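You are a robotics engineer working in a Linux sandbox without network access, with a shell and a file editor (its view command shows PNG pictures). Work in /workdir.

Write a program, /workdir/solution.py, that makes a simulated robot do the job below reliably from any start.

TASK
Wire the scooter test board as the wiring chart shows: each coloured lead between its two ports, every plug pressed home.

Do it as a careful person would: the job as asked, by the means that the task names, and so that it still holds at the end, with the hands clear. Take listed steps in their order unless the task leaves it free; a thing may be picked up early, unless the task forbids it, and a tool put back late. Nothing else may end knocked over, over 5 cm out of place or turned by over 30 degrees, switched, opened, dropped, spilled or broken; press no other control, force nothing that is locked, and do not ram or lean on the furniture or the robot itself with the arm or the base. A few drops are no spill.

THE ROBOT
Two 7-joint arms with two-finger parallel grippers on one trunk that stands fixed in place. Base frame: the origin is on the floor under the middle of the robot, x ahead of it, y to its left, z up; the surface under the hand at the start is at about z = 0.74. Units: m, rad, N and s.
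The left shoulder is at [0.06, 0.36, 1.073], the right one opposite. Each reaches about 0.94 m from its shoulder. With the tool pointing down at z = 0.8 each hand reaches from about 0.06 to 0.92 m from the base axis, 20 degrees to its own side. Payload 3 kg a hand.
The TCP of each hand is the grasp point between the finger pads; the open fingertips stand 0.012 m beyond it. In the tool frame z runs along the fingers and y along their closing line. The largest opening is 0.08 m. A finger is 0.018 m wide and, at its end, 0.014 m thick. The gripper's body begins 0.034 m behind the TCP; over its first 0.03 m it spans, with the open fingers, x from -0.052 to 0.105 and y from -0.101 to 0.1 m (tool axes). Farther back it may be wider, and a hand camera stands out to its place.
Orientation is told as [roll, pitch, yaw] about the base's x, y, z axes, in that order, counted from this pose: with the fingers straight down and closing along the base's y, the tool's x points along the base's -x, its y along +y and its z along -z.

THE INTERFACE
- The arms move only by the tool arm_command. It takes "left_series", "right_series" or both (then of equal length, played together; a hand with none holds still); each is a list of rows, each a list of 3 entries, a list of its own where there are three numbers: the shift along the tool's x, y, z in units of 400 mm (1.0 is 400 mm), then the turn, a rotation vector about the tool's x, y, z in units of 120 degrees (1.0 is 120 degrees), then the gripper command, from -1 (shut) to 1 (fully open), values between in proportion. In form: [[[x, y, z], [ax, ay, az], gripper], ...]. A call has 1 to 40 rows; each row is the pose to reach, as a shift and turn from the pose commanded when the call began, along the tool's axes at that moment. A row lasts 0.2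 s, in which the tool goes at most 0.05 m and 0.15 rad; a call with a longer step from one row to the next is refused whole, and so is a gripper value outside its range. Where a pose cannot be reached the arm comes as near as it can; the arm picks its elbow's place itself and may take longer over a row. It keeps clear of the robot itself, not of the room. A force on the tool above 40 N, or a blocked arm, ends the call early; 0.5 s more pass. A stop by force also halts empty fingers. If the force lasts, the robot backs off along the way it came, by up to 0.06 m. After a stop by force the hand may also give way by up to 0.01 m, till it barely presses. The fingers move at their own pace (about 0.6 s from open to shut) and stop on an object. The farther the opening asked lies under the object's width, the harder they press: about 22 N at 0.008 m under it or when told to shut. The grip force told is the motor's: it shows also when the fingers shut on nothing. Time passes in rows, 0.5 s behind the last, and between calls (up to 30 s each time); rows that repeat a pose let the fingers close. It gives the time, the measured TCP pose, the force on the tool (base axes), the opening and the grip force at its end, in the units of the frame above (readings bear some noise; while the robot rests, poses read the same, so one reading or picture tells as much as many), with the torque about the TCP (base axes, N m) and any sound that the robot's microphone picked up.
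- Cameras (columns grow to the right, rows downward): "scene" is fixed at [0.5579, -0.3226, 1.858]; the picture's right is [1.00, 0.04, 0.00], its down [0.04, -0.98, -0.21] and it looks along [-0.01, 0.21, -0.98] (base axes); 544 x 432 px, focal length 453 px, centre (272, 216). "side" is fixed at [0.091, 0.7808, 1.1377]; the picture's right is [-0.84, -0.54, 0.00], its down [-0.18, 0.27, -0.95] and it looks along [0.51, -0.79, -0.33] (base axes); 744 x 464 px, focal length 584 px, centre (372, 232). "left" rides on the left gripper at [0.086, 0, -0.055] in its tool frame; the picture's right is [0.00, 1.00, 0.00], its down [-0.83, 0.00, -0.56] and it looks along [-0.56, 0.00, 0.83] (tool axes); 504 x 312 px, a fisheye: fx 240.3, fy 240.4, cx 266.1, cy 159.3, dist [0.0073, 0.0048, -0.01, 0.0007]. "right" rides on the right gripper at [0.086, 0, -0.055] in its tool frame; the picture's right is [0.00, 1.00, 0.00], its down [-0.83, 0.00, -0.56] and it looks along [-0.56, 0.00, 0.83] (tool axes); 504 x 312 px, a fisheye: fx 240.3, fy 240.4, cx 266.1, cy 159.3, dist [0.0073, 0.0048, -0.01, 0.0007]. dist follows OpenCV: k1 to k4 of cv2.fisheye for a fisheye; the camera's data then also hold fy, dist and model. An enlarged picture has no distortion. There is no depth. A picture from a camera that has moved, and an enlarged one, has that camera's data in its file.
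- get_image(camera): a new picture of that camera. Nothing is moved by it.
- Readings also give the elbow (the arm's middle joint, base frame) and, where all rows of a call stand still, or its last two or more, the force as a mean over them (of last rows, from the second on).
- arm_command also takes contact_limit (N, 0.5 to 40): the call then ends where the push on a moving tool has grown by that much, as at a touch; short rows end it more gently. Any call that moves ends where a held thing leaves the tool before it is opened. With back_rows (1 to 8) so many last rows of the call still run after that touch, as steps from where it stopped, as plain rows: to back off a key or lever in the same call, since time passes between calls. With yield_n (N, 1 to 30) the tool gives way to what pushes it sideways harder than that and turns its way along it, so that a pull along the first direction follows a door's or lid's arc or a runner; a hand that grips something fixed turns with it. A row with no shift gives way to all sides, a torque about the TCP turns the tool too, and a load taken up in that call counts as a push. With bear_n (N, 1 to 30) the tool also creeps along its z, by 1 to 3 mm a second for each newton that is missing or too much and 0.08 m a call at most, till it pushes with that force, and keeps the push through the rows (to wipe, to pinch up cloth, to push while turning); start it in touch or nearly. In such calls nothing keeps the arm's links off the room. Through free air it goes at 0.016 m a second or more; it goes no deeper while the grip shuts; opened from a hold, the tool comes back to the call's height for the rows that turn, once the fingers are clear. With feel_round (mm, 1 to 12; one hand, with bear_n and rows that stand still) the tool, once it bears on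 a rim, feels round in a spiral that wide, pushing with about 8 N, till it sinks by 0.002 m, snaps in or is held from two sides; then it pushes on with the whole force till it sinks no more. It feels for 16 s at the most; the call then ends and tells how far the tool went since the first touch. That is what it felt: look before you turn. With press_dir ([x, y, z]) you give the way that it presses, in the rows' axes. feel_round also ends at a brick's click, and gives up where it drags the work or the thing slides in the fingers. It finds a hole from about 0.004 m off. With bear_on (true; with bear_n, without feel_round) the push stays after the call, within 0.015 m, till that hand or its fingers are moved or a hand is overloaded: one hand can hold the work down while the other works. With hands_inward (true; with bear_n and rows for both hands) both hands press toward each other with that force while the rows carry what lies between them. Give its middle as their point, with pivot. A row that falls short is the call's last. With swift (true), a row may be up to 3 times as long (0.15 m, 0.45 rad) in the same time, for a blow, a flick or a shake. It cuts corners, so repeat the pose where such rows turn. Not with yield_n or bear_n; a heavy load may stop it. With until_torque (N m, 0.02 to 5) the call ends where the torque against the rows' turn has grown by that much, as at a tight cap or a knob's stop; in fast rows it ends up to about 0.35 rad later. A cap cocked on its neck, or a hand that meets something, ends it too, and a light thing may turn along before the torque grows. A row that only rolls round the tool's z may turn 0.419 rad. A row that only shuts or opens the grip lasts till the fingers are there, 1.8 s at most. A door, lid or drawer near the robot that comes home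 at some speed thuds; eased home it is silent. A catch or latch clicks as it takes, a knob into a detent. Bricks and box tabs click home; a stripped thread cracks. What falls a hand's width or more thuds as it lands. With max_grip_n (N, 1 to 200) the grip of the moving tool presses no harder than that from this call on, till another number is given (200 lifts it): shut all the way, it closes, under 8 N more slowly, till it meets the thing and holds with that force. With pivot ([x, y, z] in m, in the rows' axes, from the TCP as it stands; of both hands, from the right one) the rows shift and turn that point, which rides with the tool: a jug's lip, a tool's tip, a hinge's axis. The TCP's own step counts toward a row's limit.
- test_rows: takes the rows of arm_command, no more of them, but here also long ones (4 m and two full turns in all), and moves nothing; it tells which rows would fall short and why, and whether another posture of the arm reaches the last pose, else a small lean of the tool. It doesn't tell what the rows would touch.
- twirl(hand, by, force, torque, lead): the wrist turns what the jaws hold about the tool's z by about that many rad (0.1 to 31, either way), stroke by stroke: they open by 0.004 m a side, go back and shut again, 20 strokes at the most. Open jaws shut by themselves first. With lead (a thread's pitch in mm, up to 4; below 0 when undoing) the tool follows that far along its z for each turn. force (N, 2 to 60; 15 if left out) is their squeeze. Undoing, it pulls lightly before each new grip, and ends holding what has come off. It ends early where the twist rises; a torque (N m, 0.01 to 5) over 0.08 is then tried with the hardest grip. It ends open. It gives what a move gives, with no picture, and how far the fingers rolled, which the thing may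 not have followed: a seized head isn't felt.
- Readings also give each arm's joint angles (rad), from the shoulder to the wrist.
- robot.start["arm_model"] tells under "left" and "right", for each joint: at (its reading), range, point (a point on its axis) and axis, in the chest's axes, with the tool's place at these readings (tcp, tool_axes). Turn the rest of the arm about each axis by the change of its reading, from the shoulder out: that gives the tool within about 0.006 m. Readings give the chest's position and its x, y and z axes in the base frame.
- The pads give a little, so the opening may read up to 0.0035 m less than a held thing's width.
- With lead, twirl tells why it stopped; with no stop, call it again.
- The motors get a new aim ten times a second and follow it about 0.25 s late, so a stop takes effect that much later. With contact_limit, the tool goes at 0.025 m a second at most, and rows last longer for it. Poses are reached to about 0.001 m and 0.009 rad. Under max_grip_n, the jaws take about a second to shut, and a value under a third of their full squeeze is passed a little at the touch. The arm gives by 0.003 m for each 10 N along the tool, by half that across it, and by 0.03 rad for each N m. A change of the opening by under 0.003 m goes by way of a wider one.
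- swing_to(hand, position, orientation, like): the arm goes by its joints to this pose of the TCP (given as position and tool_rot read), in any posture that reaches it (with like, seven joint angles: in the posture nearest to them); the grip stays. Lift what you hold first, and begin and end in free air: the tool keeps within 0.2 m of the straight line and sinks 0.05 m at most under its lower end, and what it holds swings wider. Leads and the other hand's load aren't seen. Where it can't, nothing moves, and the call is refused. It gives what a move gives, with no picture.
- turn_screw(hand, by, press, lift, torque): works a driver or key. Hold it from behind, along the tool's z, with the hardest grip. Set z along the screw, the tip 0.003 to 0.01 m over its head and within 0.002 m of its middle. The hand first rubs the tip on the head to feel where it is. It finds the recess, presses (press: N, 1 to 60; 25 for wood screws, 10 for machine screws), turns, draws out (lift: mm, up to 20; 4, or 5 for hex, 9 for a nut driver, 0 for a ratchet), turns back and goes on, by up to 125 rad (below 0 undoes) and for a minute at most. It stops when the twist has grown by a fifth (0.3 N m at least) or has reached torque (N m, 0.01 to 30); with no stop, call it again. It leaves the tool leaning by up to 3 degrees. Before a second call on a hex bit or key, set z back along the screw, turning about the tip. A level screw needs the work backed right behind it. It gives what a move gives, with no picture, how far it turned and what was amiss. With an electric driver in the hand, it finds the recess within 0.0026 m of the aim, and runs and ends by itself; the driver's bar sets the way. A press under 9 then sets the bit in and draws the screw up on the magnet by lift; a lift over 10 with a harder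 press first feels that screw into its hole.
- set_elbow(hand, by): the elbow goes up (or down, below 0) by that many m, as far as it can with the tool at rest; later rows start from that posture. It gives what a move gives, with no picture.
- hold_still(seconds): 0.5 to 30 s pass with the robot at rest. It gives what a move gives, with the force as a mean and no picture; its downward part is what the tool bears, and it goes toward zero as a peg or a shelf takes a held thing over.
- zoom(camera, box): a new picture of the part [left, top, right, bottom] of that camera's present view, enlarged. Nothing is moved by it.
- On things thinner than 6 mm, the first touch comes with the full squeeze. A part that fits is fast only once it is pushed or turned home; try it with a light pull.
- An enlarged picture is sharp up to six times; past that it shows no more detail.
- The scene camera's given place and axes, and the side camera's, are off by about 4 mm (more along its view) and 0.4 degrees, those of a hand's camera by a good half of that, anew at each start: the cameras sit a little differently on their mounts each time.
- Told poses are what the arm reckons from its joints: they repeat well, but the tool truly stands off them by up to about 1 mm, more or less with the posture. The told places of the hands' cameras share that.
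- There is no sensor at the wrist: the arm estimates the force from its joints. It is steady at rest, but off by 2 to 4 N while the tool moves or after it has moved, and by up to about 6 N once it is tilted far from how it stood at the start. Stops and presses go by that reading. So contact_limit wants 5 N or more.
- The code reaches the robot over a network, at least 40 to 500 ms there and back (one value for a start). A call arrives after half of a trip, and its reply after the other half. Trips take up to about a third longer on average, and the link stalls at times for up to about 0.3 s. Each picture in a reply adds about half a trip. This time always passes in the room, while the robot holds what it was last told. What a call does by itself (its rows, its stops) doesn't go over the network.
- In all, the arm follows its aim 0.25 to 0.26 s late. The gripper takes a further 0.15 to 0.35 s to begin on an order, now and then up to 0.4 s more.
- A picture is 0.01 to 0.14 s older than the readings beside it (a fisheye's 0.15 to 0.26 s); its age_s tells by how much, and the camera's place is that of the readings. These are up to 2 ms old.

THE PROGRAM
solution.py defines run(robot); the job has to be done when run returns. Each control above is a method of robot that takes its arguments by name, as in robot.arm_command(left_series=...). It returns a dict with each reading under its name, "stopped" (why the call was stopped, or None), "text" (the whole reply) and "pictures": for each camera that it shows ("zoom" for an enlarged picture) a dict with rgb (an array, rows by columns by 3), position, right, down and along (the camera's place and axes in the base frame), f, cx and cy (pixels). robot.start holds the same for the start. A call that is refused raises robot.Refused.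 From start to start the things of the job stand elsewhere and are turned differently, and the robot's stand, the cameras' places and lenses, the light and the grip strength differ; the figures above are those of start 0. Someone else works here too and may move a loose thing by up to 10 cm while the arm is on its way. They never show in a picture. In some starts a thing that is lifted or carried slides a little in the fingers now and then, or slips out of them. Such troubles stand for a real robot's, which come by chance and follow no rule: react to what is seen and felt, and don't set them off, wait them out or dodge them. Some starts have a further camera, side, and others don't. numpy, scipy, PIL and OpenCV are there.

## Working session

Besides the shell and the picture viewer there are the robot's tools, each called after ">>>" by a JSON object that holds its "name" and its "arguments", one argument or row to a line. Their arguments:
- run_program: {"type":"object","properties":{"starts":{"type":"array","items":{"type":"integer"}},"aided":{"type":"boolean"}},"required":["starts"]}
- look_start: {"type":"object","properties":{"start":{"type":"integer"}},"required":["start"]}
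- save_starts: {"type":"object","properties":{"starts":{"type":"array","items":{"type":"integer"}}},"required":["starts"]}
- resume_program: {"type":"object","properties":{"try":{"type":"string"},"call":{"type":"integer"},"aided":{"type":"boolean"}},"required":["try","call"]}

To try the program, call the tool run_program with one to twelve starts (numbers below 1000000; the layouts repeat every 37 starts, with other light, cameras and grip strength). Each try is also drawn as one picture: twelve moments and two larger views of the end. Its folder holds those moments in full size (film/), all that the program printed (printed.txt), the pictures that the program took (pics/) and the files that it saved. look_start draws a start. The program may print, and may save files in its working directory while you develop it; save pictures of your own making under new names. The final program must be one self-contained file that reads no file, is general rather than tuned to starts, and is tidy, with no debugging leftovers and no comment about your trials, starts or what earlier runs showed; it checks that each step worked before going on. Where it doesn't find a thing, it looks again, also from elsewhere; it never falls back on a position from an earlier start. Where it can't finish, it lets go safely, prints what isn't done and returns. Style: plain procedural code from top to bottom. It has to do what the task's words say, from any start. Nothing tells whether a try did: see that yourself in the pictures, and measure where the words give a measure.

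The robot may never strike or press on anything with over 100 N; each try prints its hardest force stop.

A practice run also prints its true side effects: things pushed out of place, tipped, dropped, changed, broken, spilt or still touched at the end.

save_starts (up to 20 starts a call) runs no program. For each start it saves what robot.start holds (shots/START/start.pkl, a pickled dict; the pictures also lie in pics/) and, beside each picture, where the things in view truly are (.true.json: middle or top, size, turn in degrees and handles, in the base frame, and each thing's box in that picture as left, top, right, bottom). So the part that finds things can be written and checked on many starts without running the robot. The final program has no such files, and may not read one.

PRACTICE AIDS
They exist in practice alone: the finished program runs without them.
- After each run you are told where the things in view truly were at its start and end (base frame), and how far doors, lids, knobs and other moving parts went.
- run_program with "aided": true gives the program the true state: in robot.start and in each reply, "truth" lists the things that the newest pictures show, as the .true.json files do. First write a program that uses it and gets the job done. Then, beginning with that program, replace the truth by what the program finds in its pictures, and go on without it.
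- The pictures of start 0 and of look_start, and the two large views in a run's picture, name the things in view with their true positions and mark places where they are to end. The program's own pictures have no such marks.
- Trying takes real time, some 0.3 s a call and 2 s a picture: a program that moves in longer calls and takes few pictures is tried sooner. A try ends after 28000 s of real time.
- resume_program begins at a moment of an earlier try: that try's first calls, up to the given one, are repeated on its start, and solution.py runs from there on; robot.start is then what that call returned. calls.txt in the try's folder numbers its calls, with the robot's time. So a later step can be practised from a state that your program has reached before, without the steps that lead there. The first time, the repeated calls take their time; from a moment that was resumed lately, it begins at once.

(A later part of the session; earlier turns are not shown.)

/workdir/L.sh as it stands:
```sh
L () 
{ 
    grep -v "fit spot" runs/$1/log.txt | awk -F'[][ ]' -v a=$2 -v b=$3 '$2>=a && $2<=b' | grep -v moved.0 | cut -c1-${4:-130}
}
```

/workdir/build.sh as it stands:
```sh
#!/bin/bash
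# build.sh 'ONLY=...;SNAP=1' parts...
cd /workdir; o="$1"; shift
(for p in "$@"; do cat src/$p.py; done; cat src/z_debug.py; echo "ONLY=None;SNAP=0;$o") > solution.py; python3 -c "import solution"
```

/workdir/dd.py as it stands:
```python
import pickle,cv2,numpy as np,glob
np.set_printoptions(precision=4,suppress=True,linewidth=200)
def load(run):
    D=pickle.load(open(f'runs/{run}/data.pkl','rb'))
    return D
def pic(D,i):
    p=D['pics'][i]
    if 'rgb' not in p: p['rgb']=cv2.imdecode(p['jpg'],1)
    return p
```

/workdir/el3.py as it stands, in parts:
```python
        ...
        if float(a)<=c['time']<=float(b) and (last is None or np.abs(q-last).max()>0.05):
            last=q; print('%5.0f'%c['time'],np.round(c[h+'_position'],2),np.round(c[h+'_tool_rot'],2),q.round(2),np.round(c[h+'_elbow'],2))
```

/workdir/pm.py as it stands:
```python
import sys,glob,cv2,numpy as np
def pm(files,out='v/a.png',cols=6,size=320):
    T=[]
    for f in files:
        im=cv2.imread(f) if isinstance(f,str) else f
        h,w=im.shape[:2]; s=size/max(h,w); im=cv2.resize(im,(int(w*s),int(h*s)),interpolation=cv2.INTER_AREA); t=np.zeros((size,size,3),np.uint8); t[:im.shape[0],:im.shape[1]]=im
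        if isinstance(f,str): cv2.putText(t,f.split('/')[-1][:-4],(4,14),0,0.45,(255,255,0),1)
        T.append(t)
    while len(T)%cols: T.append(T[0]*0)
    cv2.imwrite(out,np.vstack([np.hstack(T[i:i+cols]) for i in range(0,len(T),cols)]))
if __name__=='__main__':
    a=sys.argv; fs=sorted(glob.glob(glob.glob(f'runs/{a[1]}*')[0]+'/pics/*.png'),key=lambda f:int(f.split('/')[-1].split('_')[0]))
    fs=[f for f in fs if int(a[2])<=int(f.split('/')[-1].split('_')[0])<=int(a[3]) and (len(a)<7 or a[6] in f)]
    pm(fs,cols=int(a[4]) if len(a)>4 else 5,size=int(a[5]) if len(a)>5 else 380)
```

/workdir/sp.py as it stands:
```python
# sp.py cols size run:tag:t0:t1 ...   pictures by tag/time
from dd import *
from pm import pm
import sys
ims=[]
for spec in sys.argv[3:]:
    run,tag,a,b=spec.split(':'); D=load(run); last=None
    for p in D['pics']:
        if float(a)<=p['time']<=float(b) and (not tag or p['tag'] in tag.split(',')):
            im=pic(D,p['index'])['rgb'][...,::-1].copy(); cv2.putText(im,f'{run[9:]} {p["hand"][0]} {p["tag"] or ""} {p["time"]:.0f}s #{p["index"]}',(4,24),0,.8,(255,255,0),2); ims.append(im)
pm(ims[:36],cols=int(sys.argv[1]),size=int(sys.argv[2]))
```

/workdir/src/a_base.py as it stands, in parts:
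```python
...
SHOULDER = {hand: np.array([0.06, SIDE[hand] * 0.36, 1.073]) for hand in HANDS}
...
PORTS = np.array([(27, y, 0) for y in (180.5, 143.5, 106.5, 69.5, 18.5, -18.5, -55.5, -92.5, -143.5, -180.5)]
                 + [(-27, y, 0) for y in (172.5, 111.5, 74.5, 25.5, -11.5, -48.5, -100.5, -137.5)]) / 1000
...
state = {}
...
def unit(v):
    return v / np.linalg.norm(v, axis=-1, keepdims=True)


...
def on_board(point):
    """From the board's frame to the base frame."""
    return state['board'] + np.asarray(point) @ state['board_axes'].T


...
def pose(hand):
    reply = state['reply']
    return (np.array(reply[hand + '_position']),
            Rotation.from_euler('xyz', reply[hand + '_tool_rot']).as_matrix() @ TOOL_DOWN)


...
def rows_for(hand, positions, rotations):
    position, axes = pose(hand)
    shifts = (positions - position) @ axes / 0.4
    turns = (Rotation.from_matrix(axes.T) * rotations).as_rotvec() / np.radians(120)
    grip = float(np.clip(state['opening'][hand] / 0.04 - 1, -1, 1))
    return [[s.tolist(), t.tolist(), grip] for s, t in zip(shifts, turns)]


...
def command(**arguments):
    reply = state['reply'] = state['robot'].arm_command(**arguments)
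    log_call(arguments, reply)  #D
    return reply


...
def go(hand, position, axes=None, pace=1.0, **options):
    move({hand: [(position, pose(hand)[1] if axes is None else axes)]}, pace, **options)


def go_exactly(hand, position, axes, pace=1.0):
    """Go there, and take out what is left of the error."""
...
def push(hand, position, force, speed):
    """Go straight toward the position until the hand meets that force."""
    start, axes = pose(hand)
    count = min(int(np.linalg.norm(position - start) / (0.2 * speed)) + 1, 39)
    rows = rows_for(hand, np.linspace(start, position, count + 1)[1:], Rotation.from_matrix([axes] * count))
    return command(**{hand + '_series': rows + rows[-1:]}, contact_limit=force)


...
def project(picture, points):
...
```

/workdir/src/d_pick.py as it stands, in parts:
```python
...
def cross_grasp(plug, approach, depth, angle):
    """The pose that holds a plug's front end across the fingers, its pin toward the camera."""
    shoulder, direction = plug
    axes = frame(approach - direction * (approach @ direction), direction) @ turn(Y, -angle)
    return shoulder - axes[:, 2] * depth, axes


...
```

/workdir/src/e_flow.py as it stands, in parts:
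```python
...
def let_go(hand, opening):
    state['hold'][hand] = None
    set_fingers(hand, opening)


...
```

```bash
cd /workdir; . L.sh; grep -E "insert 3|fit seated|press again|MISHAP|stopped" runs/015_start61/log.txt | cut -c1-150 | tail -42; grep -B6 -A1 "insert 3 " runs/015_start61/log.txt | cut -c1-400; OMP_NUM_THREADS=1 python3 sp.py 2 700 015_start61:inspect:0:1400
```

```text
[13 27s 49r]     stopped in row 14 (left hand): the force on the tool changed by as much as was asked; the commanded pose now l [] ('left', [0.5766, 0
[27 56s 98r]     stopped in row 15 (right hand): the force on the tool changed by as much as was asked; the commanded pose now  [] ('right', [0.5754, 
[164 311s 963r]     stopped in row 9 (right hand): the force on the tool changed by as much as was asked; the commanded pose now l [] ('right', [0.605
[165 313s 966r] MISHAP brown the plug did not snap home
[217 410s 1180r]     stopped in row 10 (left hand): the force on the tool changed by as much as was asked; the commanded pose now l [] ('left', [0.603
[217 410s 1180r] insert 3 [ 1.0953 -0.2717  4.2507] [-1.3, 2.0, -2.5] snap
[412 782s 1931r]     stopped in row 10 (right hand): the force on the tool changed by as much as was asked; the commanded pose now  [] ('right', [0.54
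[447 850s 2054r]     stopped in row 11 (right hand): the force on the tool changed by as much as was asked; the commanded pose now  [] ('right', [0.51
[447 850s 2054r] MISHAP green the fingers met something on the way down
[521 992s 2275r]     stopped in row 9 (right hand): the force on the tool changed by as much as was asked; the commanded pose now l [] ('right', [0.60
[683 1307s 2821r] fit seated brown 0.80 [0.63 1.01] moved [-0.   0.2 -0.6] 0 deg err 0.9
[683 1307s 2821r] fit seated brown 0.76 [0.76 0.9 ] moved [0.2 0.7 0.5] 0 deg err 0.6
[683 1307s 2822r] fit seated blue 0.73 [0.77 1.07] moved [0.9 1.4 6.5] 8 deg 
[683 1307s 2822r] fit seated yellow 0.99 [0.93 1.06] moved [-0.1 -0.1  0.3] 0 deg err 0.6
[683 1307s 2823r] fit seated yellow 0.70 [0.69 0.92] moved [-0.7  1.4  0. ] 1 deg err 0.4
[683 1307s 2823r] fit seated white 0.71 [0.74 0.8 ] moved [0.1 0.4 1.3] 1 deg 
[683 1307s 2824r] fit seated white 0.88 [0.93 1.06] moved [-0.3  0.5  1.4] 2 deg 
[683 1307s 2825r] fit seated red 0.98 [1.01 0.96] moved [-0.1  0.  -0.3] 0 deg 
[683 1307s 2825r] fit seated red 0.93 [0.97 1.  ] moved [-0.1  0.5 -0.7] 0 deg 
[688 1321s 2835r] fit seated orange 0.78 [0.61 0.95] moved [-0.  -0.1 -0.2] 0 deg err 1.0
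[688 1321s 2836r] fit seated orange 0.89 [0.83 0.96] moved [ 0.1 -0.  -0. ] 0 deg err 0.2
[688 1321s 2836r] fit seated blue 0.67 [0.96 0.65] moved [ 0.4  1.2 -2.1] 3 deg 
[688 1321s 2837r] fit seated black 0.86 [0.91 0.9 ] moved [-0.3 -0.1 -2.4] 0 deg err 3.4
[688 1321s 2837r] fit seated black 0.72 [0.6  0.87] moved [ 0.1 -0.  -1.6] 0 deg err 1.6
[688 1321s 2838r] fit seated green 0.84 [0.9  1.02] moved [ 1.8 -0.3 -1.7] 0 deg 
[688 1321s 2838r] fit seated green 0.97 [1.02 1.02] moved [ 0.2 -0.4 -1.7] 0 deg 
[688 1321s 2839r] fit seated purple 1.00 [1.09 0.97] moved [ 0.3  0.1 -0.4] 0 deg err 0.6
[688 1321s 2840r] fit seated purple 0.92 [0.95 1.06] moved [-0.3  0.2 -1.9] 2 deg err 2.0
[688 1321s 2840r] press again 3
[691 1334s 2852r]     stopped in row 10 (left hand): the force on the tool changed by as much as was asked; the commanded pose now l [] ('left', [0.60
[691 1334s 2852r] MISHAP purple the fingers met something on the way down
[210 397s 1147r] in hand right [-0.1475  3.5142] 103.9 deg 0.0118
[210 397s 1147r] step blue {'left': 'along', 'right': 'cross'} [3, 5]
[213 402s 1163r] fit along blue 0.53 [0.77 0.42] moved [-0.7  0.5 -1.2] 6 deg 
[213 402s 1163r] in hand left [ 0.6267 25.0323] 5.2 deg 0.012
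[214 402s 1166r] socket 3 [0.208  0.6628]
[217 410s 1180r]     stopped in row 10 (left hand): the force on the tool changed by as much as was asked; the commanded pose now l [] ('left', [0.6032, 0.0492, 0.7933], [-1.3, 2.0, -2.5], 0.012, [0.689, 0.649, -0.164, 1.936, 0.145, 0.529, 0.435])
[217 410s 1180r] insert 3 [ 1.0953 -0.2717  4.2507] [-1.3, 2.0, -2.5] snap
[219 414s 1189r] step blue {'left': None, 'right': 'cross'} [5]
```

View /workdir/v/a.png

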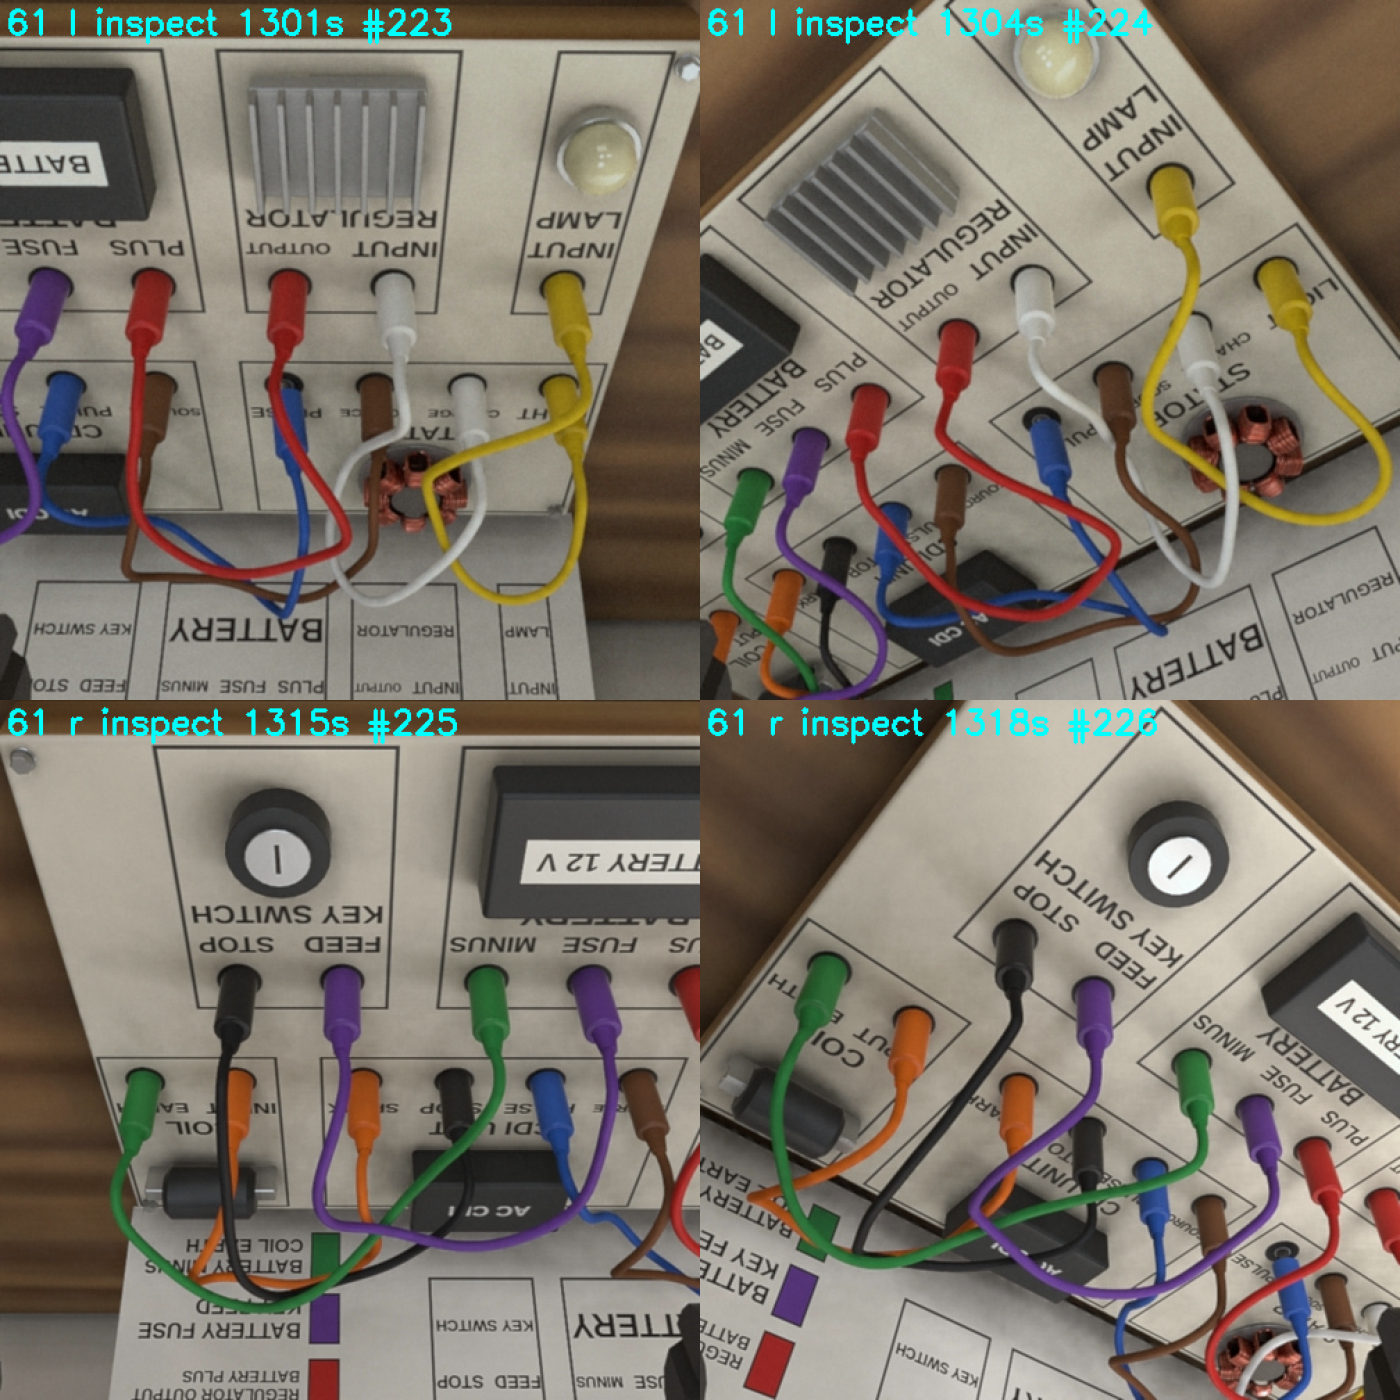

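```bash
cd /workdir; cat > pv.py <<'E'
# pv.py run port t0 t1 : crops around a port in all pictures that show it
from dd import *
from pm import pm
import sys, solution as S
run,port,a,b=sys.argv[1],int(sys.argv[2]),float(sys.argv[3]),float(sys.argv[4]); D=load(run); S.state.update(D['state']); P=S.on_board(S.PORTS[port]+[0,0,0.015]); ims=[]
for p in D['pics']:
    if a<=p['time']<=b:
        q=pic(D,p['index']); c=S.project(q,P); d=(P-q['position'])@q['axes'][:,2]; r=int(0.03*q['f']/max(d,.01)); H,W=q['rgb'].shape[:2]
        if d>0 and 0.3*r<c[0]<W-0.3*r and 0.3*r<c[1]<H-0.3*r:
            im=cv2.resize(cv2.getRectSubPix(q['rgb'],(2*r,2*r),tuple(c))[...,::-1],(400,400),interpolation=cv2.INTER_CUBIC); cv2.putText(im,f'{p["hand"][0]} {p["tag"] or ""} {p["time"]:.0f}s',(4,24),0,.8,(255,255,0),2); ims.append(im)
pm(ims[:15],cols=5,size=300)
E
export OMP_NUM_THREADS=1; python3 pv.py 015_start61 3 400 1310; python3 - <<'E'
from dd import *
D=load('015_start61')
for c in D['calls']:
    if 402<c['time']<440: print('%.1f'%c['time'],np.round(c['left_position'],4),c['left_force'],c['left_width'],c.get('heard'),str(c['stopped'])[:300] if c['stopped'] else '')
E
```

```text
406.1 [0.6022 0.0505 0.8039] [0.2, 0.0, 1.8] 0.012 None 
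407.3 [0.6019 0.0489 0.8042] [-0.4, 0.3, 1.5] 0.012 None 
410.1 [0.6032 0.0492 0.7933] [-1.3, 2.0, -2.5] 0.012 snap stopped in row 10 (left hand): the force on the tool changed by as much as was asked; the commanded pose now lies on the row's line, as far along as the tool got
412.1 [0.6033 0.0492 0.794 ] [0.1, -0.3, 0.6] 0.0221 None 
414.0 [0.5929 0.0996 0.9398] [-1.0, -0.5, 1.2] 0.0221 None 
416.8 [0.565  0.0046 0.9876] [-0.2, 1.5, 1.8] 0.0401 None 
421.3 [ 0.6029 -0.0502  0.9453] [-1.5, 1.9, 4.3] 0.0401 None 
425.3 [ 0.6043 -0.0879  0.9207] [-0.8, 1.5, 2.7] 0.0401 None 
426.4 [ 0.6034 -0.0873  0.9219] [-1.2, 1.7, 3.1] 0.0401 None 
427.5 [ 0.6043 -0.0876  0.9207] [-1.7, 0.9, 2.7] 0.0401 None 
429.2 [ 0.6038 -0.0875  0.9207] [-0.7, 1.3, 3.8] 0.012 None 
431.0 [ 0.6039 -0.0875  0.9206] [-1.1, 1.7, 3.2] 0.012 None 
432.7 [ 0.6039 -0.0878  0.9206] [-0.7, 1.9, 4.1] 0.012 None 
437.6 [ 0.6021 -0.0386  0.8645] [0.8, -0.4, 0.8] 0.012 None 
```

View /workdir/v/a.png

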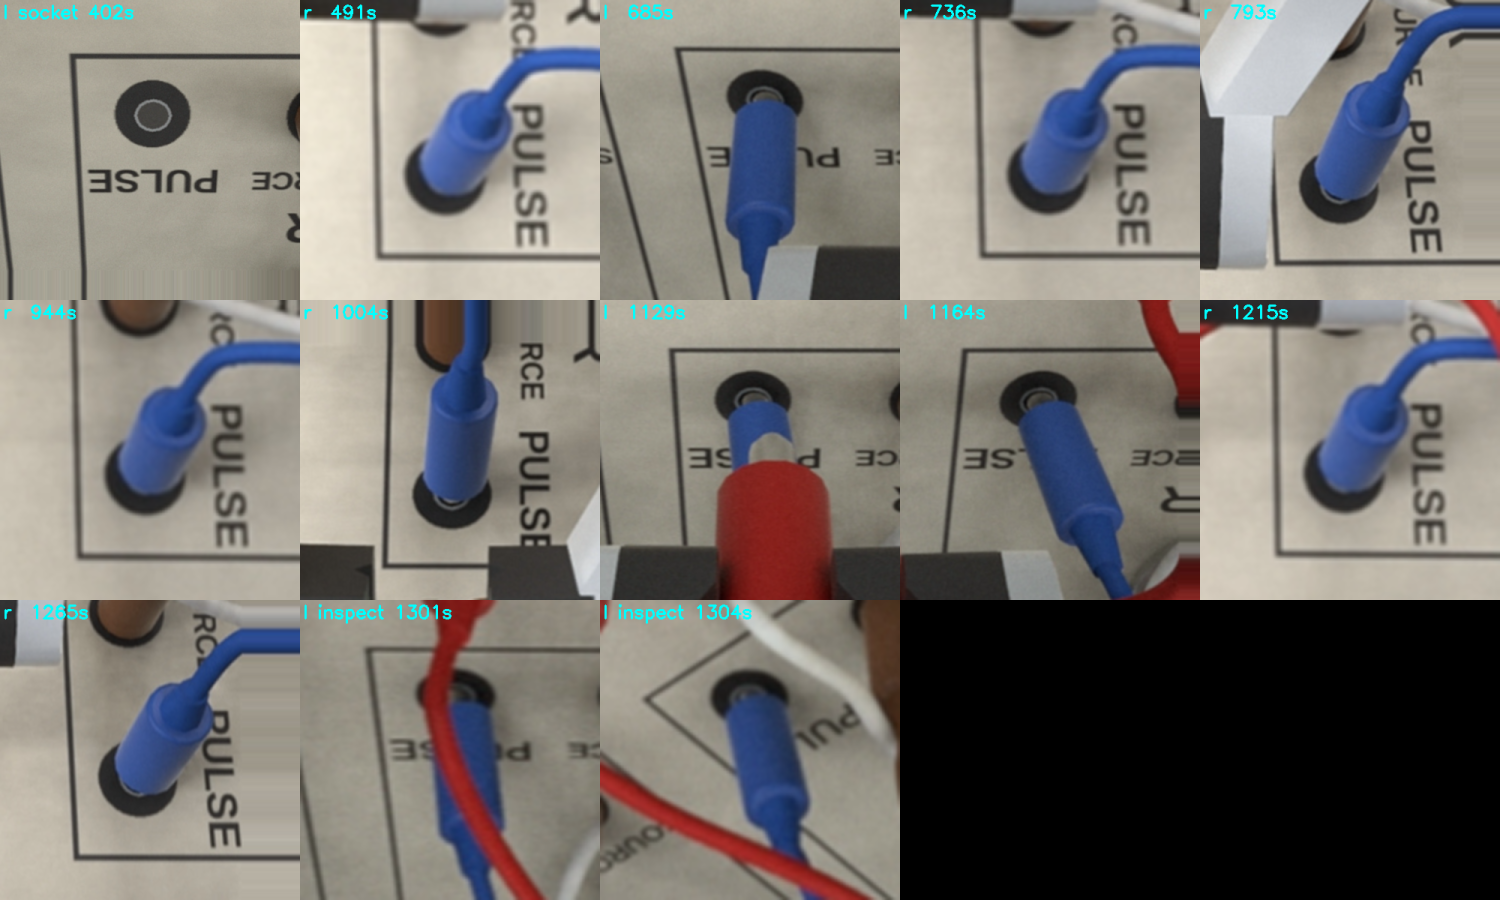

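```bash
cd /workdir; python3 - <<'E'
from dd import *
for run,h,a,b in (('015_start54','left',517,536),('015_start61','left',433,452),('015_start61','right',300,335)):
  D=load(run); print(run)
  for c in D['calls']:
    if a<c['time']<b: print('%.1f'%c['time'],np.round(c[h+'_position'],4),c[h+'_force'],c[h+'_width'],c.get('heard'),str(c['stopped'])[:50] if c['stopped'] else '')
E
sed -n '291,297p' runs/015_start54/calls.txt; sed -n '213,219p' runs/015_start61/calls.txt; grep -h "fit seated" runs/015_start*/log.txt | sed 's/.*fit seated//' | awk '{print}' | python3 -c "
import sys,re,numpy as np
z=[];s=[]
for l in sys.stdin:
    m=re.search(r'(\w+) (\S+) \[.*?\] moved \[(.*?)\]',l); z.append(float(m[3].split()[2])); s.append(float(m[2]))
z=np.array(z);s=np.array(s); print(len(z),np.sort(z)[-8:],np.sort(z)[:5],np.sort(s)[:8])"
```

```text
015_start54
518.5 [0.7064 0.1617 0.8056] [-1.4, 0.3, 0.8] 0.0119 None 
521.3 [0.7094 0.1609 0.7938] [-2.9, 0.6, 22.3] 0.0119 None 
522.7 [0.7027 0.1617 0.8077] [-1.3, -2.3, 1.2] 0.0119 None 
524.6 [0.7029 0.1608 0.8642] [-4.2, -0.4, 1.1] 0.0119 None 
528.6 [0.6918 0.1611 0.801 ] [-2.9, 0.3, 1.9] 0.0119 None 
530.0 [0.7059 0.1617 0.8005] [-3.0, 0.3, 0.4] 0.0119 None 
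532.4 [0.7092 0.1607 0.7936] [-2.7, 0.5, 22.1] 0.0119 None 
533.7 [0.7029 0.1621 0.8083] [-2.1, 0.3, 3.0] 0.0119 None 
535.8 [0.7032 0.1613 0.864 ] [-2.7, -0.2, 0.2] 0.0119 None 
015_start61
437.6 [ 0.6021 -0.0386  0.8645] [0.8, -0.4, 0.8] 0.012 None 
442.2 [ 0.603  -0.0386  0.8021] [-0.2, -0.5, 2.4] 0.012 None 
444.9 [ 0.6032 -0.0388  0.788 ] [-8.4, 5.1, 22.7] 0.012 snap 
447.3 [ 0.6032 -0.0388  0.7882] [-0.3, -0.8, 2.6] 0.0221 None 
449.4 [0.593  0.012  0.9269] [0.2, -0.4, 1.0] 0.0221 None 
451.2 [0.5934 0.0114 1.0072] [0.9, 0.9, 0.0] 0.0221 None 
015_start61
301.8 [0.603  0.0858 0.8639] [-0.9, -0.1, -2.7] 0.0118 None 
306.4 [0.603  0.087  0.8033] [-0.4, -0.8, -1.4] 0.0118 None 
307.5 [0.6024 0.0859 0.803 ] [-0.4, 0.0, -1.8] 0.0118 None 
308.6 [0.6032 0.0861 0.8027] [0.1, 0.5, -1.7] 0.0118 None 
311.3 [0.6057 0.0861 0.7952] [-1.9, -2.5, -3.0] 0.0115 None stopped in row 9 (right hand): the force on the to
312.9 [0.6026 0.088  0.8195] [-1.0, 1.1, -2.7] 0.0115 None 
314.9 [0.6034 0.0873 0.8194] [-0.3, 0.7, -3.0] 0.0115 None 
316.8 [0.6034 0.0875 0.8194] [-0.1, 0.9, -2.8] 0.0115 None 
318.8 [0.6018 0.0857 0.864 ] [-2.1, 1.2, -4.3] 0.0118 None 
323.7 [0.5909 0.0864 0.7997] [-1.1, 0.3, -2.4] 0.0118 None 
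325.4 [0.6044 0.0862 0.7997] [-2.0, 0.2, -2.0] 0.0118 None 
328.0 [0.6047 0.0861 0.7892] [-7.8, -6.3, 16.6] 0.0118 snap 
330.4 [0.6046 0.086  0.7893] [-1.2, -0.2, -0.7] 0.0218 None 
332.5 [0.5944 0.0364 0.9298] [-1.5, -0.8, -1.7] 0.0218 None 
334.2 [0.5949 0.0361 1.0093] [-1.5, -0.7, -3.1] 0.0218 None 
291 515.2 s zoom
292 515.6 s zoom
293 516.6 s zoom
294 518.5 s arm_command
295 521.3 s arm_command
296 522.7 s arm_command
297 523.0 s get_image
213 402.7 s zoom
214 403.9 s zoom
215 406.1 s arm_command
216 407.3 s arm_command
217 410.1 s arm_command
218 412.1 s arm_command
219 414.0 s arm_command
230 [1.8 2.  2.  2.  2.1 2.2 2.5 6.5] [-4.5 -4.4 -4.2 -4.1 -4. ] [0.33 0.39 0.44 0.44 0.52 0.52 0.53 0.57]
```

```bash
cd /workdir; cat > src/y_press.py <<'E'


def run(robot):
    state.update(robot=robot, reply=robot.start, seated={}, opening={'left': 0, 'right': 0}, hold={'left': 'along', 'right': None})
    hand = 'left'; p = pose(hand)[0]
    home = np.array([0.7059, 0.1613, 0.7903]) if p[0] > 0.65 else np.array([0.6021, 0.0495, 0.7890])
    def show(t, r): print(t, '%.1f' % r['time'], ((pose(hand)[0] - home) * 1000).round(1), r['left_force'], r.get('heard'), r['stopped'], [l for l in r['text'].split('\n') if not l.startswith(('left', 'right', 'time', 'chest', 'truth'))])
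    show('in', push(hand, home + Z * 0.005, 12, 0.015))
    position, axes = pose(hand)
    inward = unit((SHOULDER[hand] - home) * [1, 1, 0])
    rows = rows_for(hand, position + np.minimum(np.arange(1, 11) / 4, 1)[:, None] * inward * 0.003, Rotation.from_matrix([axes] * 10))
    show('bear', command(left_series=rows, bear_n=26))
    state['reply'] = robot.hold_still(seconds=0.5); show('still', state['reply'])
    let_go(hand, 0.022); show('open', state['reply'])
    go(hand, home + Z * 0.07, axes); show('up', state['reply'])
    robot.zoom(camera='left', box=[206, 80, 326, 200])
E
(cat src/a_base.py src/e_flow.py | grep -v '#D$'; cat src/y_press.py) > solution.py; python3 -c "import solution"
```

```text
(no output)
```

>>> {"name": "resume_program", "arguments": {
  "try": "015_start54",
  "call": 294,
  "aided": true
}}

```text
start 54: the program ran to its end; ended at 529 s after 6 calls; force stops 0; side effects: tb yellow lead a is still touched; tb yellow lead is still touched; picture: runs/016_start54/film.png
truly, at the start (base frame, m): orange patch lead middle [0.727, 0.231, 0.743]; orange plug middle [0.58, 0.23, 0.746], turned -90.0 degrees; orange plug middle [0.874, 0.231, 0.746], turned -90.0 degrees; yellow patch lead middle [0.736, 0.275, 0.743]; yellow plug middle [0.588, 0.272, 0.746], turned -89.0 degrees; yellow plug middle [0.883, 0.277, 0.746], turned -89.0 degrees; purple patch lead middle [0.743, 0.324, 0.743]; purple plug middle [0.596, 0.313, 0.746], turned -86.0 degrees; purple plug middle [0.889, 0.336, 0.746], turned -86.0 degrees; brown patch lead middle [0.689, 0.367, 0.743]; brown plug middle [0.542, 0.362, 0.746], turned -88.0 degrees; brown plug middle [0.837, 0.372, 0.746], turned -88.0 degrees; black patch lead middle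 [0.689, 0.421, 0.743]; black plug middle [0.543, 0.408, 0.746], turned -85.0 degrees; black plug middle [0.836, 0.435, 0.746], turned -85.0 degrees; green patch lead middle [0.733, -0.28, 0.743]
truly, at the end (base frame, m): orange patch lead middle [0.743, -0.143, 0.819]; orange plug middle [0.702, -0.164, 0.777], turned -85.0 degrees; orange plug middle [0.702, -0.113, 0.777], turned -101.0 degrees; yellow patch lead middle [0.731, 0.106, 0.863]; yellow plug middle [0.703, 0.013, 0.914], turned 7.0 degrees; yellow plug middle [0.703, 0.16, 0.777], turned -100.0 degrees; purple patch lead middle [0.743, 0.324, 0.743]; purple plug middle [0.596, 0.313, 0.746], turned -86.0 degrees; purple plug middle [0.889, 0.336, 0.746], turned -86.0 degrees; brown patch lead middle [0.743, 0.053, 0.814]; brown plug middle [0.702, -0.002, 0.777], turned -76.0 degrees; brown plug middle [0.702, 0.087, 0.778], turned -97.0 degrees; black patch lead middle [0.689, 0.421, 0.743]; black plug middle [0.543, 0.408, 0.746], turned -85.0 degrees; black plug middle [0.836, 0.435, 0.746], turned -85.0 degrees; green patch lead middle [0.733, -0.28, 0.743]
in 520.5 [0.3 0.2 9.2] [-2.5, -0.7, 2.8] None stopped in row 5 (left hand): the force on the tool changed by as much as was asked; the commanded pose now lies on the row's line, as far along as the tool got ["stopped in row 5 (left hand): the force on the tool changed by as much as was asked; the commanded pose now lies on the row's line, as far along as the tool got"]
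bear 523.3 [ 0.1 -0.2  0.5] [-7.4, -1.3, 25.0] snap None ['heard: snap']
still 524.6 [ 0.1 -0.2  0.5] [-7.3, -1.5, 25.1] None None []
open 527.0 [-0.1 -0.2  0.7] [-2.2, -0.5, 1.2] None None []
up 528.5 [-1.7  1.2 55.1] [-2.9, 0.0, 1.1] None None []
```

```bash
cd /workdir; cat > src/y_press.py <<'E'


def run(robot):
    state.update(robot=robot, reply=robot.start, seated={}, opening={'left': 0, 'right': 0}, hold={'left': 'along', 'right': None})
    hand = 'left'; p = pose(hand)[0]
    home = np.array([0.7059, 0.1613, 0.7903]) if p[0] > 0.65 else np.array([0.6021, 0.0495, 0.7890])
    def show(t, r): print(t, '%.1f' % r['time'], ((pose(hand)[0] - home) * 1000).round(1), r['left_force'], r.get('heard'), r['stopped'], [l for l in r['text'].split('\n') if not l.startswith(('left', 'right', 'time', 'chest', 'truth'))])
    position, axes = pose(hand)
    go_exactly(hand, home + Z * 0.012 + [0.001, 0.0, 0], axes, 0.5); show('over', state['reply'])
    rows = [[[0, 0, 0], [0, 0, 0], -1]] * 8
    show('feel', command(left_series=rows, bear_n=26, feel_round=4))
    state['reply'] = robot.hold_still(seconds=0.5); show('still', state['reply'])
    let_go(hand, 0.022); show('open', state['reply'])
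    go(hand, home + Z * 0.07, axes); show('up', state['reply'])
    robot.zoom(camera='left', box=[206, 80, 326, 200])
E
(cat src/a_base.py src/e_flow.py | grep -v '#D$'; cat src/y_press.py) > solution.py; python3 -c "import solution"
```

```text
(no output)
```

>>> {"name": "resume_program", "arguments": {
  "try": "015_start54",
  "call": 294,
  "aided": true
}}

```text
start 54: the program ran to its end; ended at 531 s after 7 calls; force stops 0; side effects: tb yellow lead a is still touched; tb yellow lead is still touched; picture: runs/017_start54/film.png
truly, at the start (base frame, m): orange patch lead middle [0.727, 0.231, 0.743]; orange plug middle [0.58, 0.23, 0.746], turned -90.0 degrees; orange plug middle [0.874, 0.231, 0.746], turned -90.0 degrees; yellow patch lead middle [0.736, 0.275, 0.743]; yellow plug middle [0.588, 0.272, 0.746], turned -89.0 degrees; yellow plug middle [0.883, 0.277, 0.746], turned -89.0 degrees; purple patch lead middle [0.743, 0.324, 0.743]; purple plug middle [0.596, 0.313, 0.746], turned -86.0 degrees; purple plug middle [0.889, 0.336, 0.746], turned -86.0 degrees; brown patch lead middle [0.689, 0.367, 0.743]; brown plug middle [0.542, 0.362, 0.746], turned -88.0 degrees; brown plug middle [0.837, 0.372, 0.746], turned -88.0 degrees; black patch lead middle [0.689, 0.421, 0.743]; black plug middle [0.543, 0.408, 0.746], turned -85.0 degrees; black plug middle [0.836, 0.435, 0.746], turned -85.0 degrees; green patch lead middle [0.733, -0.28, 0.743]
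truly, at the end (base frame, m): orange patch lead middle [0.743, -0.143, 0.819]; orange plug middle [0.702, -0.164, 0.777], turned -85.0 degrees; orange plug middle [0.702, -0.113, 0.777], turned -101.0 degrees; yellow patch lead middle [0.733, 0.108, 0.869]; yellow plug middle [0.703, 0.013, 0.914], turned 7.0 degrees; yellow plug middle [0.703, 0.16, 0.778], turned -101.0 degrees; purple patch lead middle [0.743, 0.324, 0.743]; purple plug middle [0.596, 0.313, 0.746], turned -86.0 degrees; purple plug middle [0.889, 0.336, 0.746], turned -86.0 degrees; brown patch lead middle [0.743, 0.053, 0.814]; brown plug middle [0.702, -0.002, 0.777], turned -76.0 degrees; brown plug middle [0.703, 0.087, 0.778], turned -97.0 degrees; black patch lead middle [0.689, 0.421, 0.743]; black plug middle [0.543, 0.408, 0.746], turned -85.0 degrees; black plug middle [0.836, 0.435, 0.746], turned -85.0 degrees; green patch lead middle [0.733, -0.28, 0.743]
over 520.5 [ 1.4 -0.1 12.6] [-1.6, -0.7, 1.1] None None []
feel 525.9 [-0.1 -0.6  0.9] [-2.6, -1.1, 1.0] snap stopped in row 8 (left hand): it sank and bears again, or is held from two sides; the commanded pose is now the measured one ['the left tool went since the first touch: [-0.0014, -0.0005, -0.0084]', 'heard: snap', 'stopped in row 8 (left hand): it sank and bears again, or is held from two sides; the commanded pose is now the measured one']
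still 527.1 [-0.1 -0.6  0.9] [-3.4, -0.7, 1.4] None None []
open 528.7 [ 0.7 -0.6  0.8] [-1.8, 0.1, 2.4] None None []
up 530.3 [ 0.3  0.2 69.3] [-1.1, -0.4, -0.1] None None []
```

```bash
cd /workdir; cat > src/y_press.py <<'E'


def run(robot):
    state.update(robot=robot, reply=robot.start, seated={}, opening={'left': 0, 'right': 0.05}, hold={'left': 'along', 'right': None})
    hand = 'left'; p = pose(hand)[0]
    if p[2] > 1.2:
        def show(t): r = state['reply']; print(t, '%.1f' % r['time'], r['right_position'], r['right_joint angles'], r['right_elbow'], r['stopped'], [l for l in r['text'].split('\n') if not l.startswith(('left', 'right', 'time', 'chest', 'truth'))])
        show('start')
        state['reply'] = robot.set_elbow(hand='right', by=0.15); show('elbow')
        try:
            state['reply'] = robot.set_elbow(hand='right', by=0.15); show('elbow')
        except robot.Refused as e: print('refused', e)
        plug = np.array([0.5098, 0.1158, 1.0442]), unit(np.array([-0.036, -0.0868, -0.9956]))
        position, axes = cross_grasp(plug, Y, 0.004, 14)
        go('right', position - axes[:, 2] * 0.07, axes); show('pre')
        go('right', position - axes[:, 2] * 0.02, axes); show('at')
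        return
    home = np.array([0.7059, 0.1613, 0.7903]) if p[0] > 0.65 else np.array([0.6021, 0.0495, 0.7890])
    def show(t, r): print(t, '%.1f' % r['time'], ((pose(hand)[0] - home) * 1000).round(1), r['left_force'], r.get('heard'), r['stopped'], [l for l in r['text'].split('\n') if not l.startswith(('left', 'right', 'time', 'chest', 'truth'))])
    position, axes = pose(hand)
    rows = [[[0, 0, 0], [0, 0, 0], -1]] * 8
    show('feel', command(left_series=rows, bear_n=26, feel_round=4))
    show('bear', command(left_series=rows, bear_n=24))
    let_go(hand, 0.022); show('open', state['reply'])
    go(hand, home + Z * 0.07, axes); show('up', state['reply'])
    robot.zoom(camera='left', box=[206, 80, 326, 200])
E
(cat src/a_base.py src/d_pick.py src/e_flow.py | grep -v '#D$'; cat src/y_press.py) > solution.py; python3 -c "import solution"
```

```text
(no output)
```

>>> {"name": "resume_program", "arguments": {
  "try": "015_start61",
  "call": 216
}}

```text
start 61: the program ran to its end; ended at 420 s after 5 calls; force stops 0; side effects: tb blue lead b is still touched; tb blue lead is still touched; picture: runs/018_start61/film.png
truly, at the start (base frame, m): orange patch lead middle [0.634, 0.212, 0.743]; orange plug middle [0.487, 0.21, 0.746], turned -90.0 degrees; orange plug middle [0.781, 0.213, 0.746], turned -90.0 degrees; yellow patch lead middle [0.616, 0.29, 0.743]; yellow plug middle [0.469, 0.292, 0.746], turned -91.0 degrees; yellow plug middle [0.763, 0.288, 0.746], turned -91.0 degrees; purple patch lead middle [0.594, 0.334, 0.743]; purple plug middle [0.447, 0.335, 0.746], turned -90.0 degrees; purple plug middle [0.741, 0.334, 0.746], turned -90.0 degrees; brown patch lead middle [0.606, 0.424, 0.743]; brown plug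 middle [0.468, 0.375, 0.746], turned -72.0 degrees; brown plug middle [0.746, 0.462, 0.746], turned -82.0 degrees; black patch lead middle [0.575, 0.415, 0.748]; black plug middle [0.434, 0.461, 0.746], turned 68.0 degrees; black plug middle [0.719, 0.381, 0.746], turned 82.0 degrees; green patch lead middle [0.619, -0.261, 0.743]
truly, at the end (base frame, m): orange patch lead middle [0.644, -0.144, 0.818]; orange plug middle [0.602, -0.164, 0.777], turned -88.0 degrees; orange plug middle [0.603, -0.113, 0.777], turned -99.0 degrees; yellow patch lead middle [0.616, 0.29, 0.743]; yellow plug middle [0.469, 0.292, 0.746], turned -91.0 degrees; yellow plug middle [0.763, 0.288, 0.746], turned -91.0 degrees; purple patch lead middle [0.594, 0.334, 0.743]; purple plug middle [0.447, 0.335, 0.746], turned -90.0 degrees; purple plug middle [0.741, 0.334, 0.746], turned -90.0 degrees; brown patch lead middle [0.645, 0.035, 0.816]; brown plug middle [0.602, -0.002, 0.777], turned -96.0 degrees; brown plug middle [0.603, 0.087, 0.777], turned -87.0 degrees; black patch lead middle [0.59, 0.43, 0.748]; black plug middle [0.447, 0.46, 0.747], turned 80.0 degrees; black plug middle [0.731, 0.385, 0.747], turned 71.0 degrees; green patch lead middle [0.619, -0.261, 0.743]
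feel 412.7 [ 0.1 -0.3 -0.9] [-0.3, 0.5, 0.8] snap stopped in row 8 (left hand): it sank and bears again, or is held from two sides; the commanded pose is now the measured one ['the left tool went since the first touch: [0.0002, 0.0004, -0.0082]', 'heard: snap', 'stopped in row 8 (left hand): it sank and bears again, or is held from two sides; the commanded pose is now the measured one']
bear 415.2 [ 0.8 -0.3 -1.2] [-9.3, 6.0, 24.2] None None []
open 417.8 [ 0.9 -0.3 -0.9] [0.6, -0.4, 1.8] None None []
up 419.5 [-0.4  0.5 59.1] [-0.4, 0.1, 0.7] None None []
```

>>> {"name": "resume_program", "arguments": {
  "try": "015_start60",
  "call": 267
}}

```text
start 60: the program ran to its end; ended at 415 s after 4 calls; force stops 0; side effects: tb yellow lead a is still touched; picture: runs/019_start60/film.png
truly, at the start (base frame, m): orange patch lead middle [0.573, 0.332, 0.743]; orange plug middle [0.426, 0.322, 0.746], turned -86.0 degrees; orange plug middle [0.72, 0.343, 0.746], turned -86.0 degrees; yellow patch lead middle [0.558, 0.39, 0.743]; yellow plug middle [0.41, 0.394, 0.746], turned -92.0 degrees; yellow plug middle [0.705, 0.386, 0.746], turned -92.0 degrees; purple patch lead middle [0.608, 0.437, 0.743]; purple plug middle [0.461, 0.439, 0.746], turned -91.0 degrees; purple plug middle [0.755, 0.434, 0.746], turned -91.0 degrees; brown patch lead middle [0.564, 0.478, 0.743]; brown plug middle [0.417, 0.479, 0.746], turned -90.0 degrees; brown plug middle [0.712, 0.478, 0.746], turned -90.0 degrees; black patch lead middle [0.548, 0.517, 0.743]; black plug middle [0.401, 0.51, 0.746], turned -87.0 degrees; black plug middle [0.695, 0.524, 0.746], turned -87.0 degrees; green patch lead middle [0.584, -0.17, 0.743]
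truly, at the end (base frame, m): orange patch lead middle [0.594, -0.044, 0.818]; orange plug middle [0.552, -0.064, 0.777], turned -93.0 degrees; orange plug middle [0.553, -0.013, 0.777], turned -97.0 degrees; yellow patch lead middle [0.51, 0.117, 1.206]; yellow plug middle [0.507, 0.099, 1.352], turned 4.0 degrees; yellow plug middle [0.511, 0.119, 1.058], turned 1.0 degrees; purple patch lead middle [0.608, 0.437, 0.743]; purple plug middle [0.461, 0.439, 0.746], turned -91.0 degrees; purple plug middle [0.755, 0.434, 0.746], turned -91.0 degrees; brown patch lead middle [0.593, 0.135, 0.814]; brown plug middle [0.552, 0.098, 0.777], turned -94.0 degrees; brown plug middle [0.552, 0.187, 0.777], turned -97.0 degrees; black patch lead middle [0.548, 0.519, 0.743]; black plug middle [0.4, 0.51, 0.747], turned -86.0 degrees; black plug middle [0.695, 0.524, 0.747], turned -88.0 degrees; green patch lead middle [0.584, -0.17, 0.743]
start 409.3 [0.5095, -0.0506, 1.1205] [1.742, -0.56, -1.187, 2.36, 0.435, 0.585, -1.4] [0.159, -0.487, 1.3571] None []
elbow 410.7 [0.5096, -0.0509, 1.12] [1.381, -0.288, -0.888, 2.318, 0.845, 0.752, -1.67] [0.1149, -0.4111, 1.3908] None []
elbow 411.9 [0.5097, -0.0509, 1.1201] [1.103, -0.218, -0.641, 2.304, 0.948, 0.822, -1.73] [0.102, -0.3851, 1.396] None []
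pre 414.1 [0.5099, 0.0429, 1.0335] [1.061, 0.351, -0.654, 2.297, 2.142, 1.637, -2.517] [0.187, -0.2359, 1.347] None []
at 415.3 [0.5091, 0.0919, 1.0403] [1.094, 0.372, -0.592, 2.224, 2.22, 1.548, -2.489] [0.1828, -0.2221, 1.342] None []
```

```bash
cd /workdir; ./build.sh "ONLY=None;SNAP=1;CAP=9000" a_base b_board c_plug d_pick e_flow; . L.sh; L 015_start44 476 522 250 | grep -E "grasp|down|stopped|cost|table|cable"; L 015_start61 436 465 250 | grep -E "grasp|down|stopped|cost|table|cable"; L 015_start61 688 692 330; export OMP_NUM_THREADS=1; python3 sp.py 4 400 015_start44::745:806 015_start61::830:850; cat tp.sh; cat t_p.py
```

```text
[483 752s 2017r] plug cost inf
[483 752s 2017r] pinch cost 0.27
[483 752s 2017r] grasp green right 0.27 [-0.0059 -0.2312 -0.0115] None (0.23700000000000002, np.float64(90.0)) 0.013
[485 758s 2022r] cable green 0.92 [-0.0006 -0.0019  0.    ]
[488 763s 2035r]     stopped in row 11 (right hand): the force on the tool changed by as much as was asked; the commanded pose now  [] ('right', [0.5179, -0.2536, 0.759], [-0.6, -1.1, 1.7], 0.0132, [0.147, 0.457, 0.061, 2.461, -0.096, 0.209, 0.602])
[488 763s 2035r] down 0.0061 [-0.6, -1.1, 1.7]
[488 763s 2035r] MISHAP green the fingers met something on the way down
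[498 773s 2065r] plug cost inf
[498 773s 2065r] pinch cost 0.10
[498 773s 2065r] grasp green right 0.10 [-0.029  -0.227  -0.0115] None (0.261, np.float64(90.0)) 0.013
[500 779s 2069r] cable green 0.93 [-0.0001 -0.001   0.    ]
[503 785s 2082r]     stopped in row 13 (right hand): the force on the tool changed by as much as was asked; the commanded pose now  [] ('right', [0.4951, -0.2505, 0.7576], [-1.3, -0.4, 2.7], 0.0132, [0.082, 0.435, 0.131, 2.529, -0.056, 0.164, 0.337])
[503 785s 2082r] down 0.0047 [-1.3, -0.4, 2.7]
[503 785s 2082r] MISHAP green the fingers met something on the way down
[513 795s 2105r] plug cost inf
[513 795s 2105r] pinch cost 2.17
[513 795s 2105r] grasp green right 2.17 [ 0.0174 -0.2384 -0.0115] None (0.213, np.float64(90.0)) 0.033
[515 801s 2109r] cable green 0.98 [ 0.  0. -0.]
[518 807s 2115r] down -0.0003 [-0.6, 0.0, 3.6]
[442 836s 2038r] plug cost inf
[442 836s 2038r] pinch cost 0.16
[442 836s 2038r] grasp green right 0.16 [-0.0566 -0.2282 -0.0115] None (0.255, np.float64(90.0)) 0.013
[444 843s 2043r] cable green 0.96 [-0.0003 -0.0015  0.    ]
[447 850s 2054r]     stopped in row 11 (right hand): the force on the tool changed by as much as was asked; the commanded pose now  [] ('right', [0.518, -0.2501, 0.7566], [0.2, -2.4, 1.0], 0.013, [0.077, 0.469, 0.12, 2.45, -0.182, 0.218, 0.572])
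[447 850s 2054r] down 0.0041 [0.2, -2.4, 1.0]
[447 850s 2054r] MISHAP green the fingers met something on the way down
[457 863s 2077r] plug cost inf
[457 863s 2077r] pinch cost 0.65
[457 863s 2077r] grasp green right 0.65 [-0.0338 -0.2356 -0.0115] None (0.231, np.float64(90.0)) 0.023
[459 870s 2081r] cable green 0.97 [-0.0004 -0.0009  0.    ]
[462 877s 2089r] down -0.0004 [-0.7, -1.5, 1.5]
[688 1321s 2835r] fit seated orange 0.78 [0.61 0.95] moved [-0.  -0.1 -0.2] 0 deg err 1.0
[688 1321s 2836r] fit seated orange 0.89 [0.83 0.96] moved [ 0.1 -0.  -0. ] 0 deg err 0.2
[688 1321s 2836r] fit seated blue 0.67 [0.96 0.65] moved [ 0.4  1.2 -2.1] 3 deg 
[688 1321s 2837r] fit seated black 0.86 [0.91 0.9 ] moved [-0.3 -0.1 -2.4] 0 deg err 3.4
[688 1321s 2837r] fit seated black 0.72 [0.6  0.87] moved [ 0.1 -0.  -1.6] 0 deg err 1.6
[688 1321s 2838r] fit seated green 0.84 [0.9  1.02] moved [ 1.8 -0.3 -1.7] 0 deg 
[688 1321s 2838r] fit seated green 0.97 [1.02 1.02] moved [ 0.2 -0.4 -1.7] 0 deg 
[688 1321s 2839r] fit seated purple 1.00 [1.09 0.97] moved [ 0.3  0.1 -0.4] 0 deg err 0.6
[688 1321s 2840r] fit seated purple 0.92 [0.95 1.06] moved [-0.3  0.2 -1.9] 2 deg err 2.0
[688 1321s 2840r] press again 3
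[691 1334s 2852r]     stopped in row 10 (left hand): the force on the tool changed by as much as was asked; the commanded pose now l [] ('left', [0.6044, 0.049, 0.8092], [1.1, 2.4, 7.2], 0.0206, [0.489, 0.616, 0.031, 1.918, -0.037, 0.595, 0.548])
[691 1334s 2852r] MISHAP purple the fingers met something on the way down
export OMP_NUM_THREADS=1; python3 t_p.py a $1 $2 $3 & python3 t_p.py b $4 $5 $6; wait; python3 -c "
import pickle
from pm import pm
pm(pickle.load(open('v/a.pkl','rb'))+pickle.load(open('v/b.pkl','rb')),cols=4,size=480)"
from t_fit import *
for f in ('b_board','d_pick','e_flow'): exec(open(f'src/{f}.py').read())
def log(*a): pass
ims=[]
def survey(area):
    p=pic(D,[p['index'] for p in D['pics'] if p['tag']=='survey' and p['hand']==area[0]][0]); h=p['hand']; P,A=p['poses'][h]
    state['reply']={h+'_position':P,h+'_tool_rot':Rotation.from_matrix(A@TOOL_DOWN).as_euler('xyz'),h+'_width':p['widths'][h]}
    state['surveys'][area]=state['last']=without_fingers(p,h); return state['last']
def look_at(*a): return state['last']
LYING_SCORE=.8
def fingers(I,p,pos,ax,op,col,text):
    pts=project(p,pos+finger_points(op)[[0,1,11,10,5,6,16,15]]@ax.T).astype(np.int32)
    cv2.polylines(I,[pts[:4],pts[4:]],True,col,1); cv2.putText(I,text,tuple(pts.mean(0).astype(int)-[20,16]),0,.4,(255,255,255),1); return pts.mean(0).astype(int)
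for s in sys.argv[2:]:
    D=load(s); state.update(D['state'],surveys={},tried=[],seated={}); I={}
    for a in AREAS[:2]: I[a[0]]=survey(a)['rgb'][...,::-1].copy()
    AREAS=AREAS[:2]; cf=f'v/ends_{s}.pkl'
    try: E=pickle.load(open(cf,'rb'))
    except Exception: E={c:next(((h,[(a,None,b) for a,_,b in e]) for h,_,_,e in find_lead(c)),None) for c in COLOURS}; pickle.dump(E,open(cf,'wb'))
    for c in COLOURS:
        t=time.time()
        if not E[c]: print(s,c,'not found'); continue
        hand,ends=E[c]; p=state['surveys'][AREAS[hand=='right']]; st=standing_out(p,c); p=clutter_map(p,ends)
        if c in('black','blue'): I[hand][p['clutter']>.5]=I[hand][p['clutter']>.5]//2+np.uint8([100,0,100])
        cost,g=cheapest(o for plug,_,_ in ends for o in plug_grasps(p,plug)); pc=np.inf
        if cost>EASY_GRASP: pc,pg=cheapest(o for plug,_,cable in ends for o in cable_grasps(p,st,plug,cable))
        if pc+EASY_GRASP<cost:
            a=fingers(I[hand],p,pg['position'],pg['axes'],pg['opening'],(255,255,0),f'{c[:3]}{cost:.1f}/{pc:.1f}')
            if pg['end']:
                dc,tg=cheapest(drag_targets(p,pg))
                if dc<np.inf: b=fingers(I[hand],p,*tg,.012,(0,255,255),f'{dc:.1f}'); cv2.arrowedLine(I[hand],tuple(a),tuple(b),(0,255,255))
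        elif g: fingers(I[hand],p,g['position'],g['axes'],g['opening'],(0,255,0),f'{cost:.1f}')
    for h in HANDS: cv2.putText(I[h],s[9:],(54,54),0,.8,(255,255,0),2); ims.append(I[h][30:430,50:450])
pickle.dump(ims,open(f'v/{sys.argv[1]}.pkl','wb'))
```

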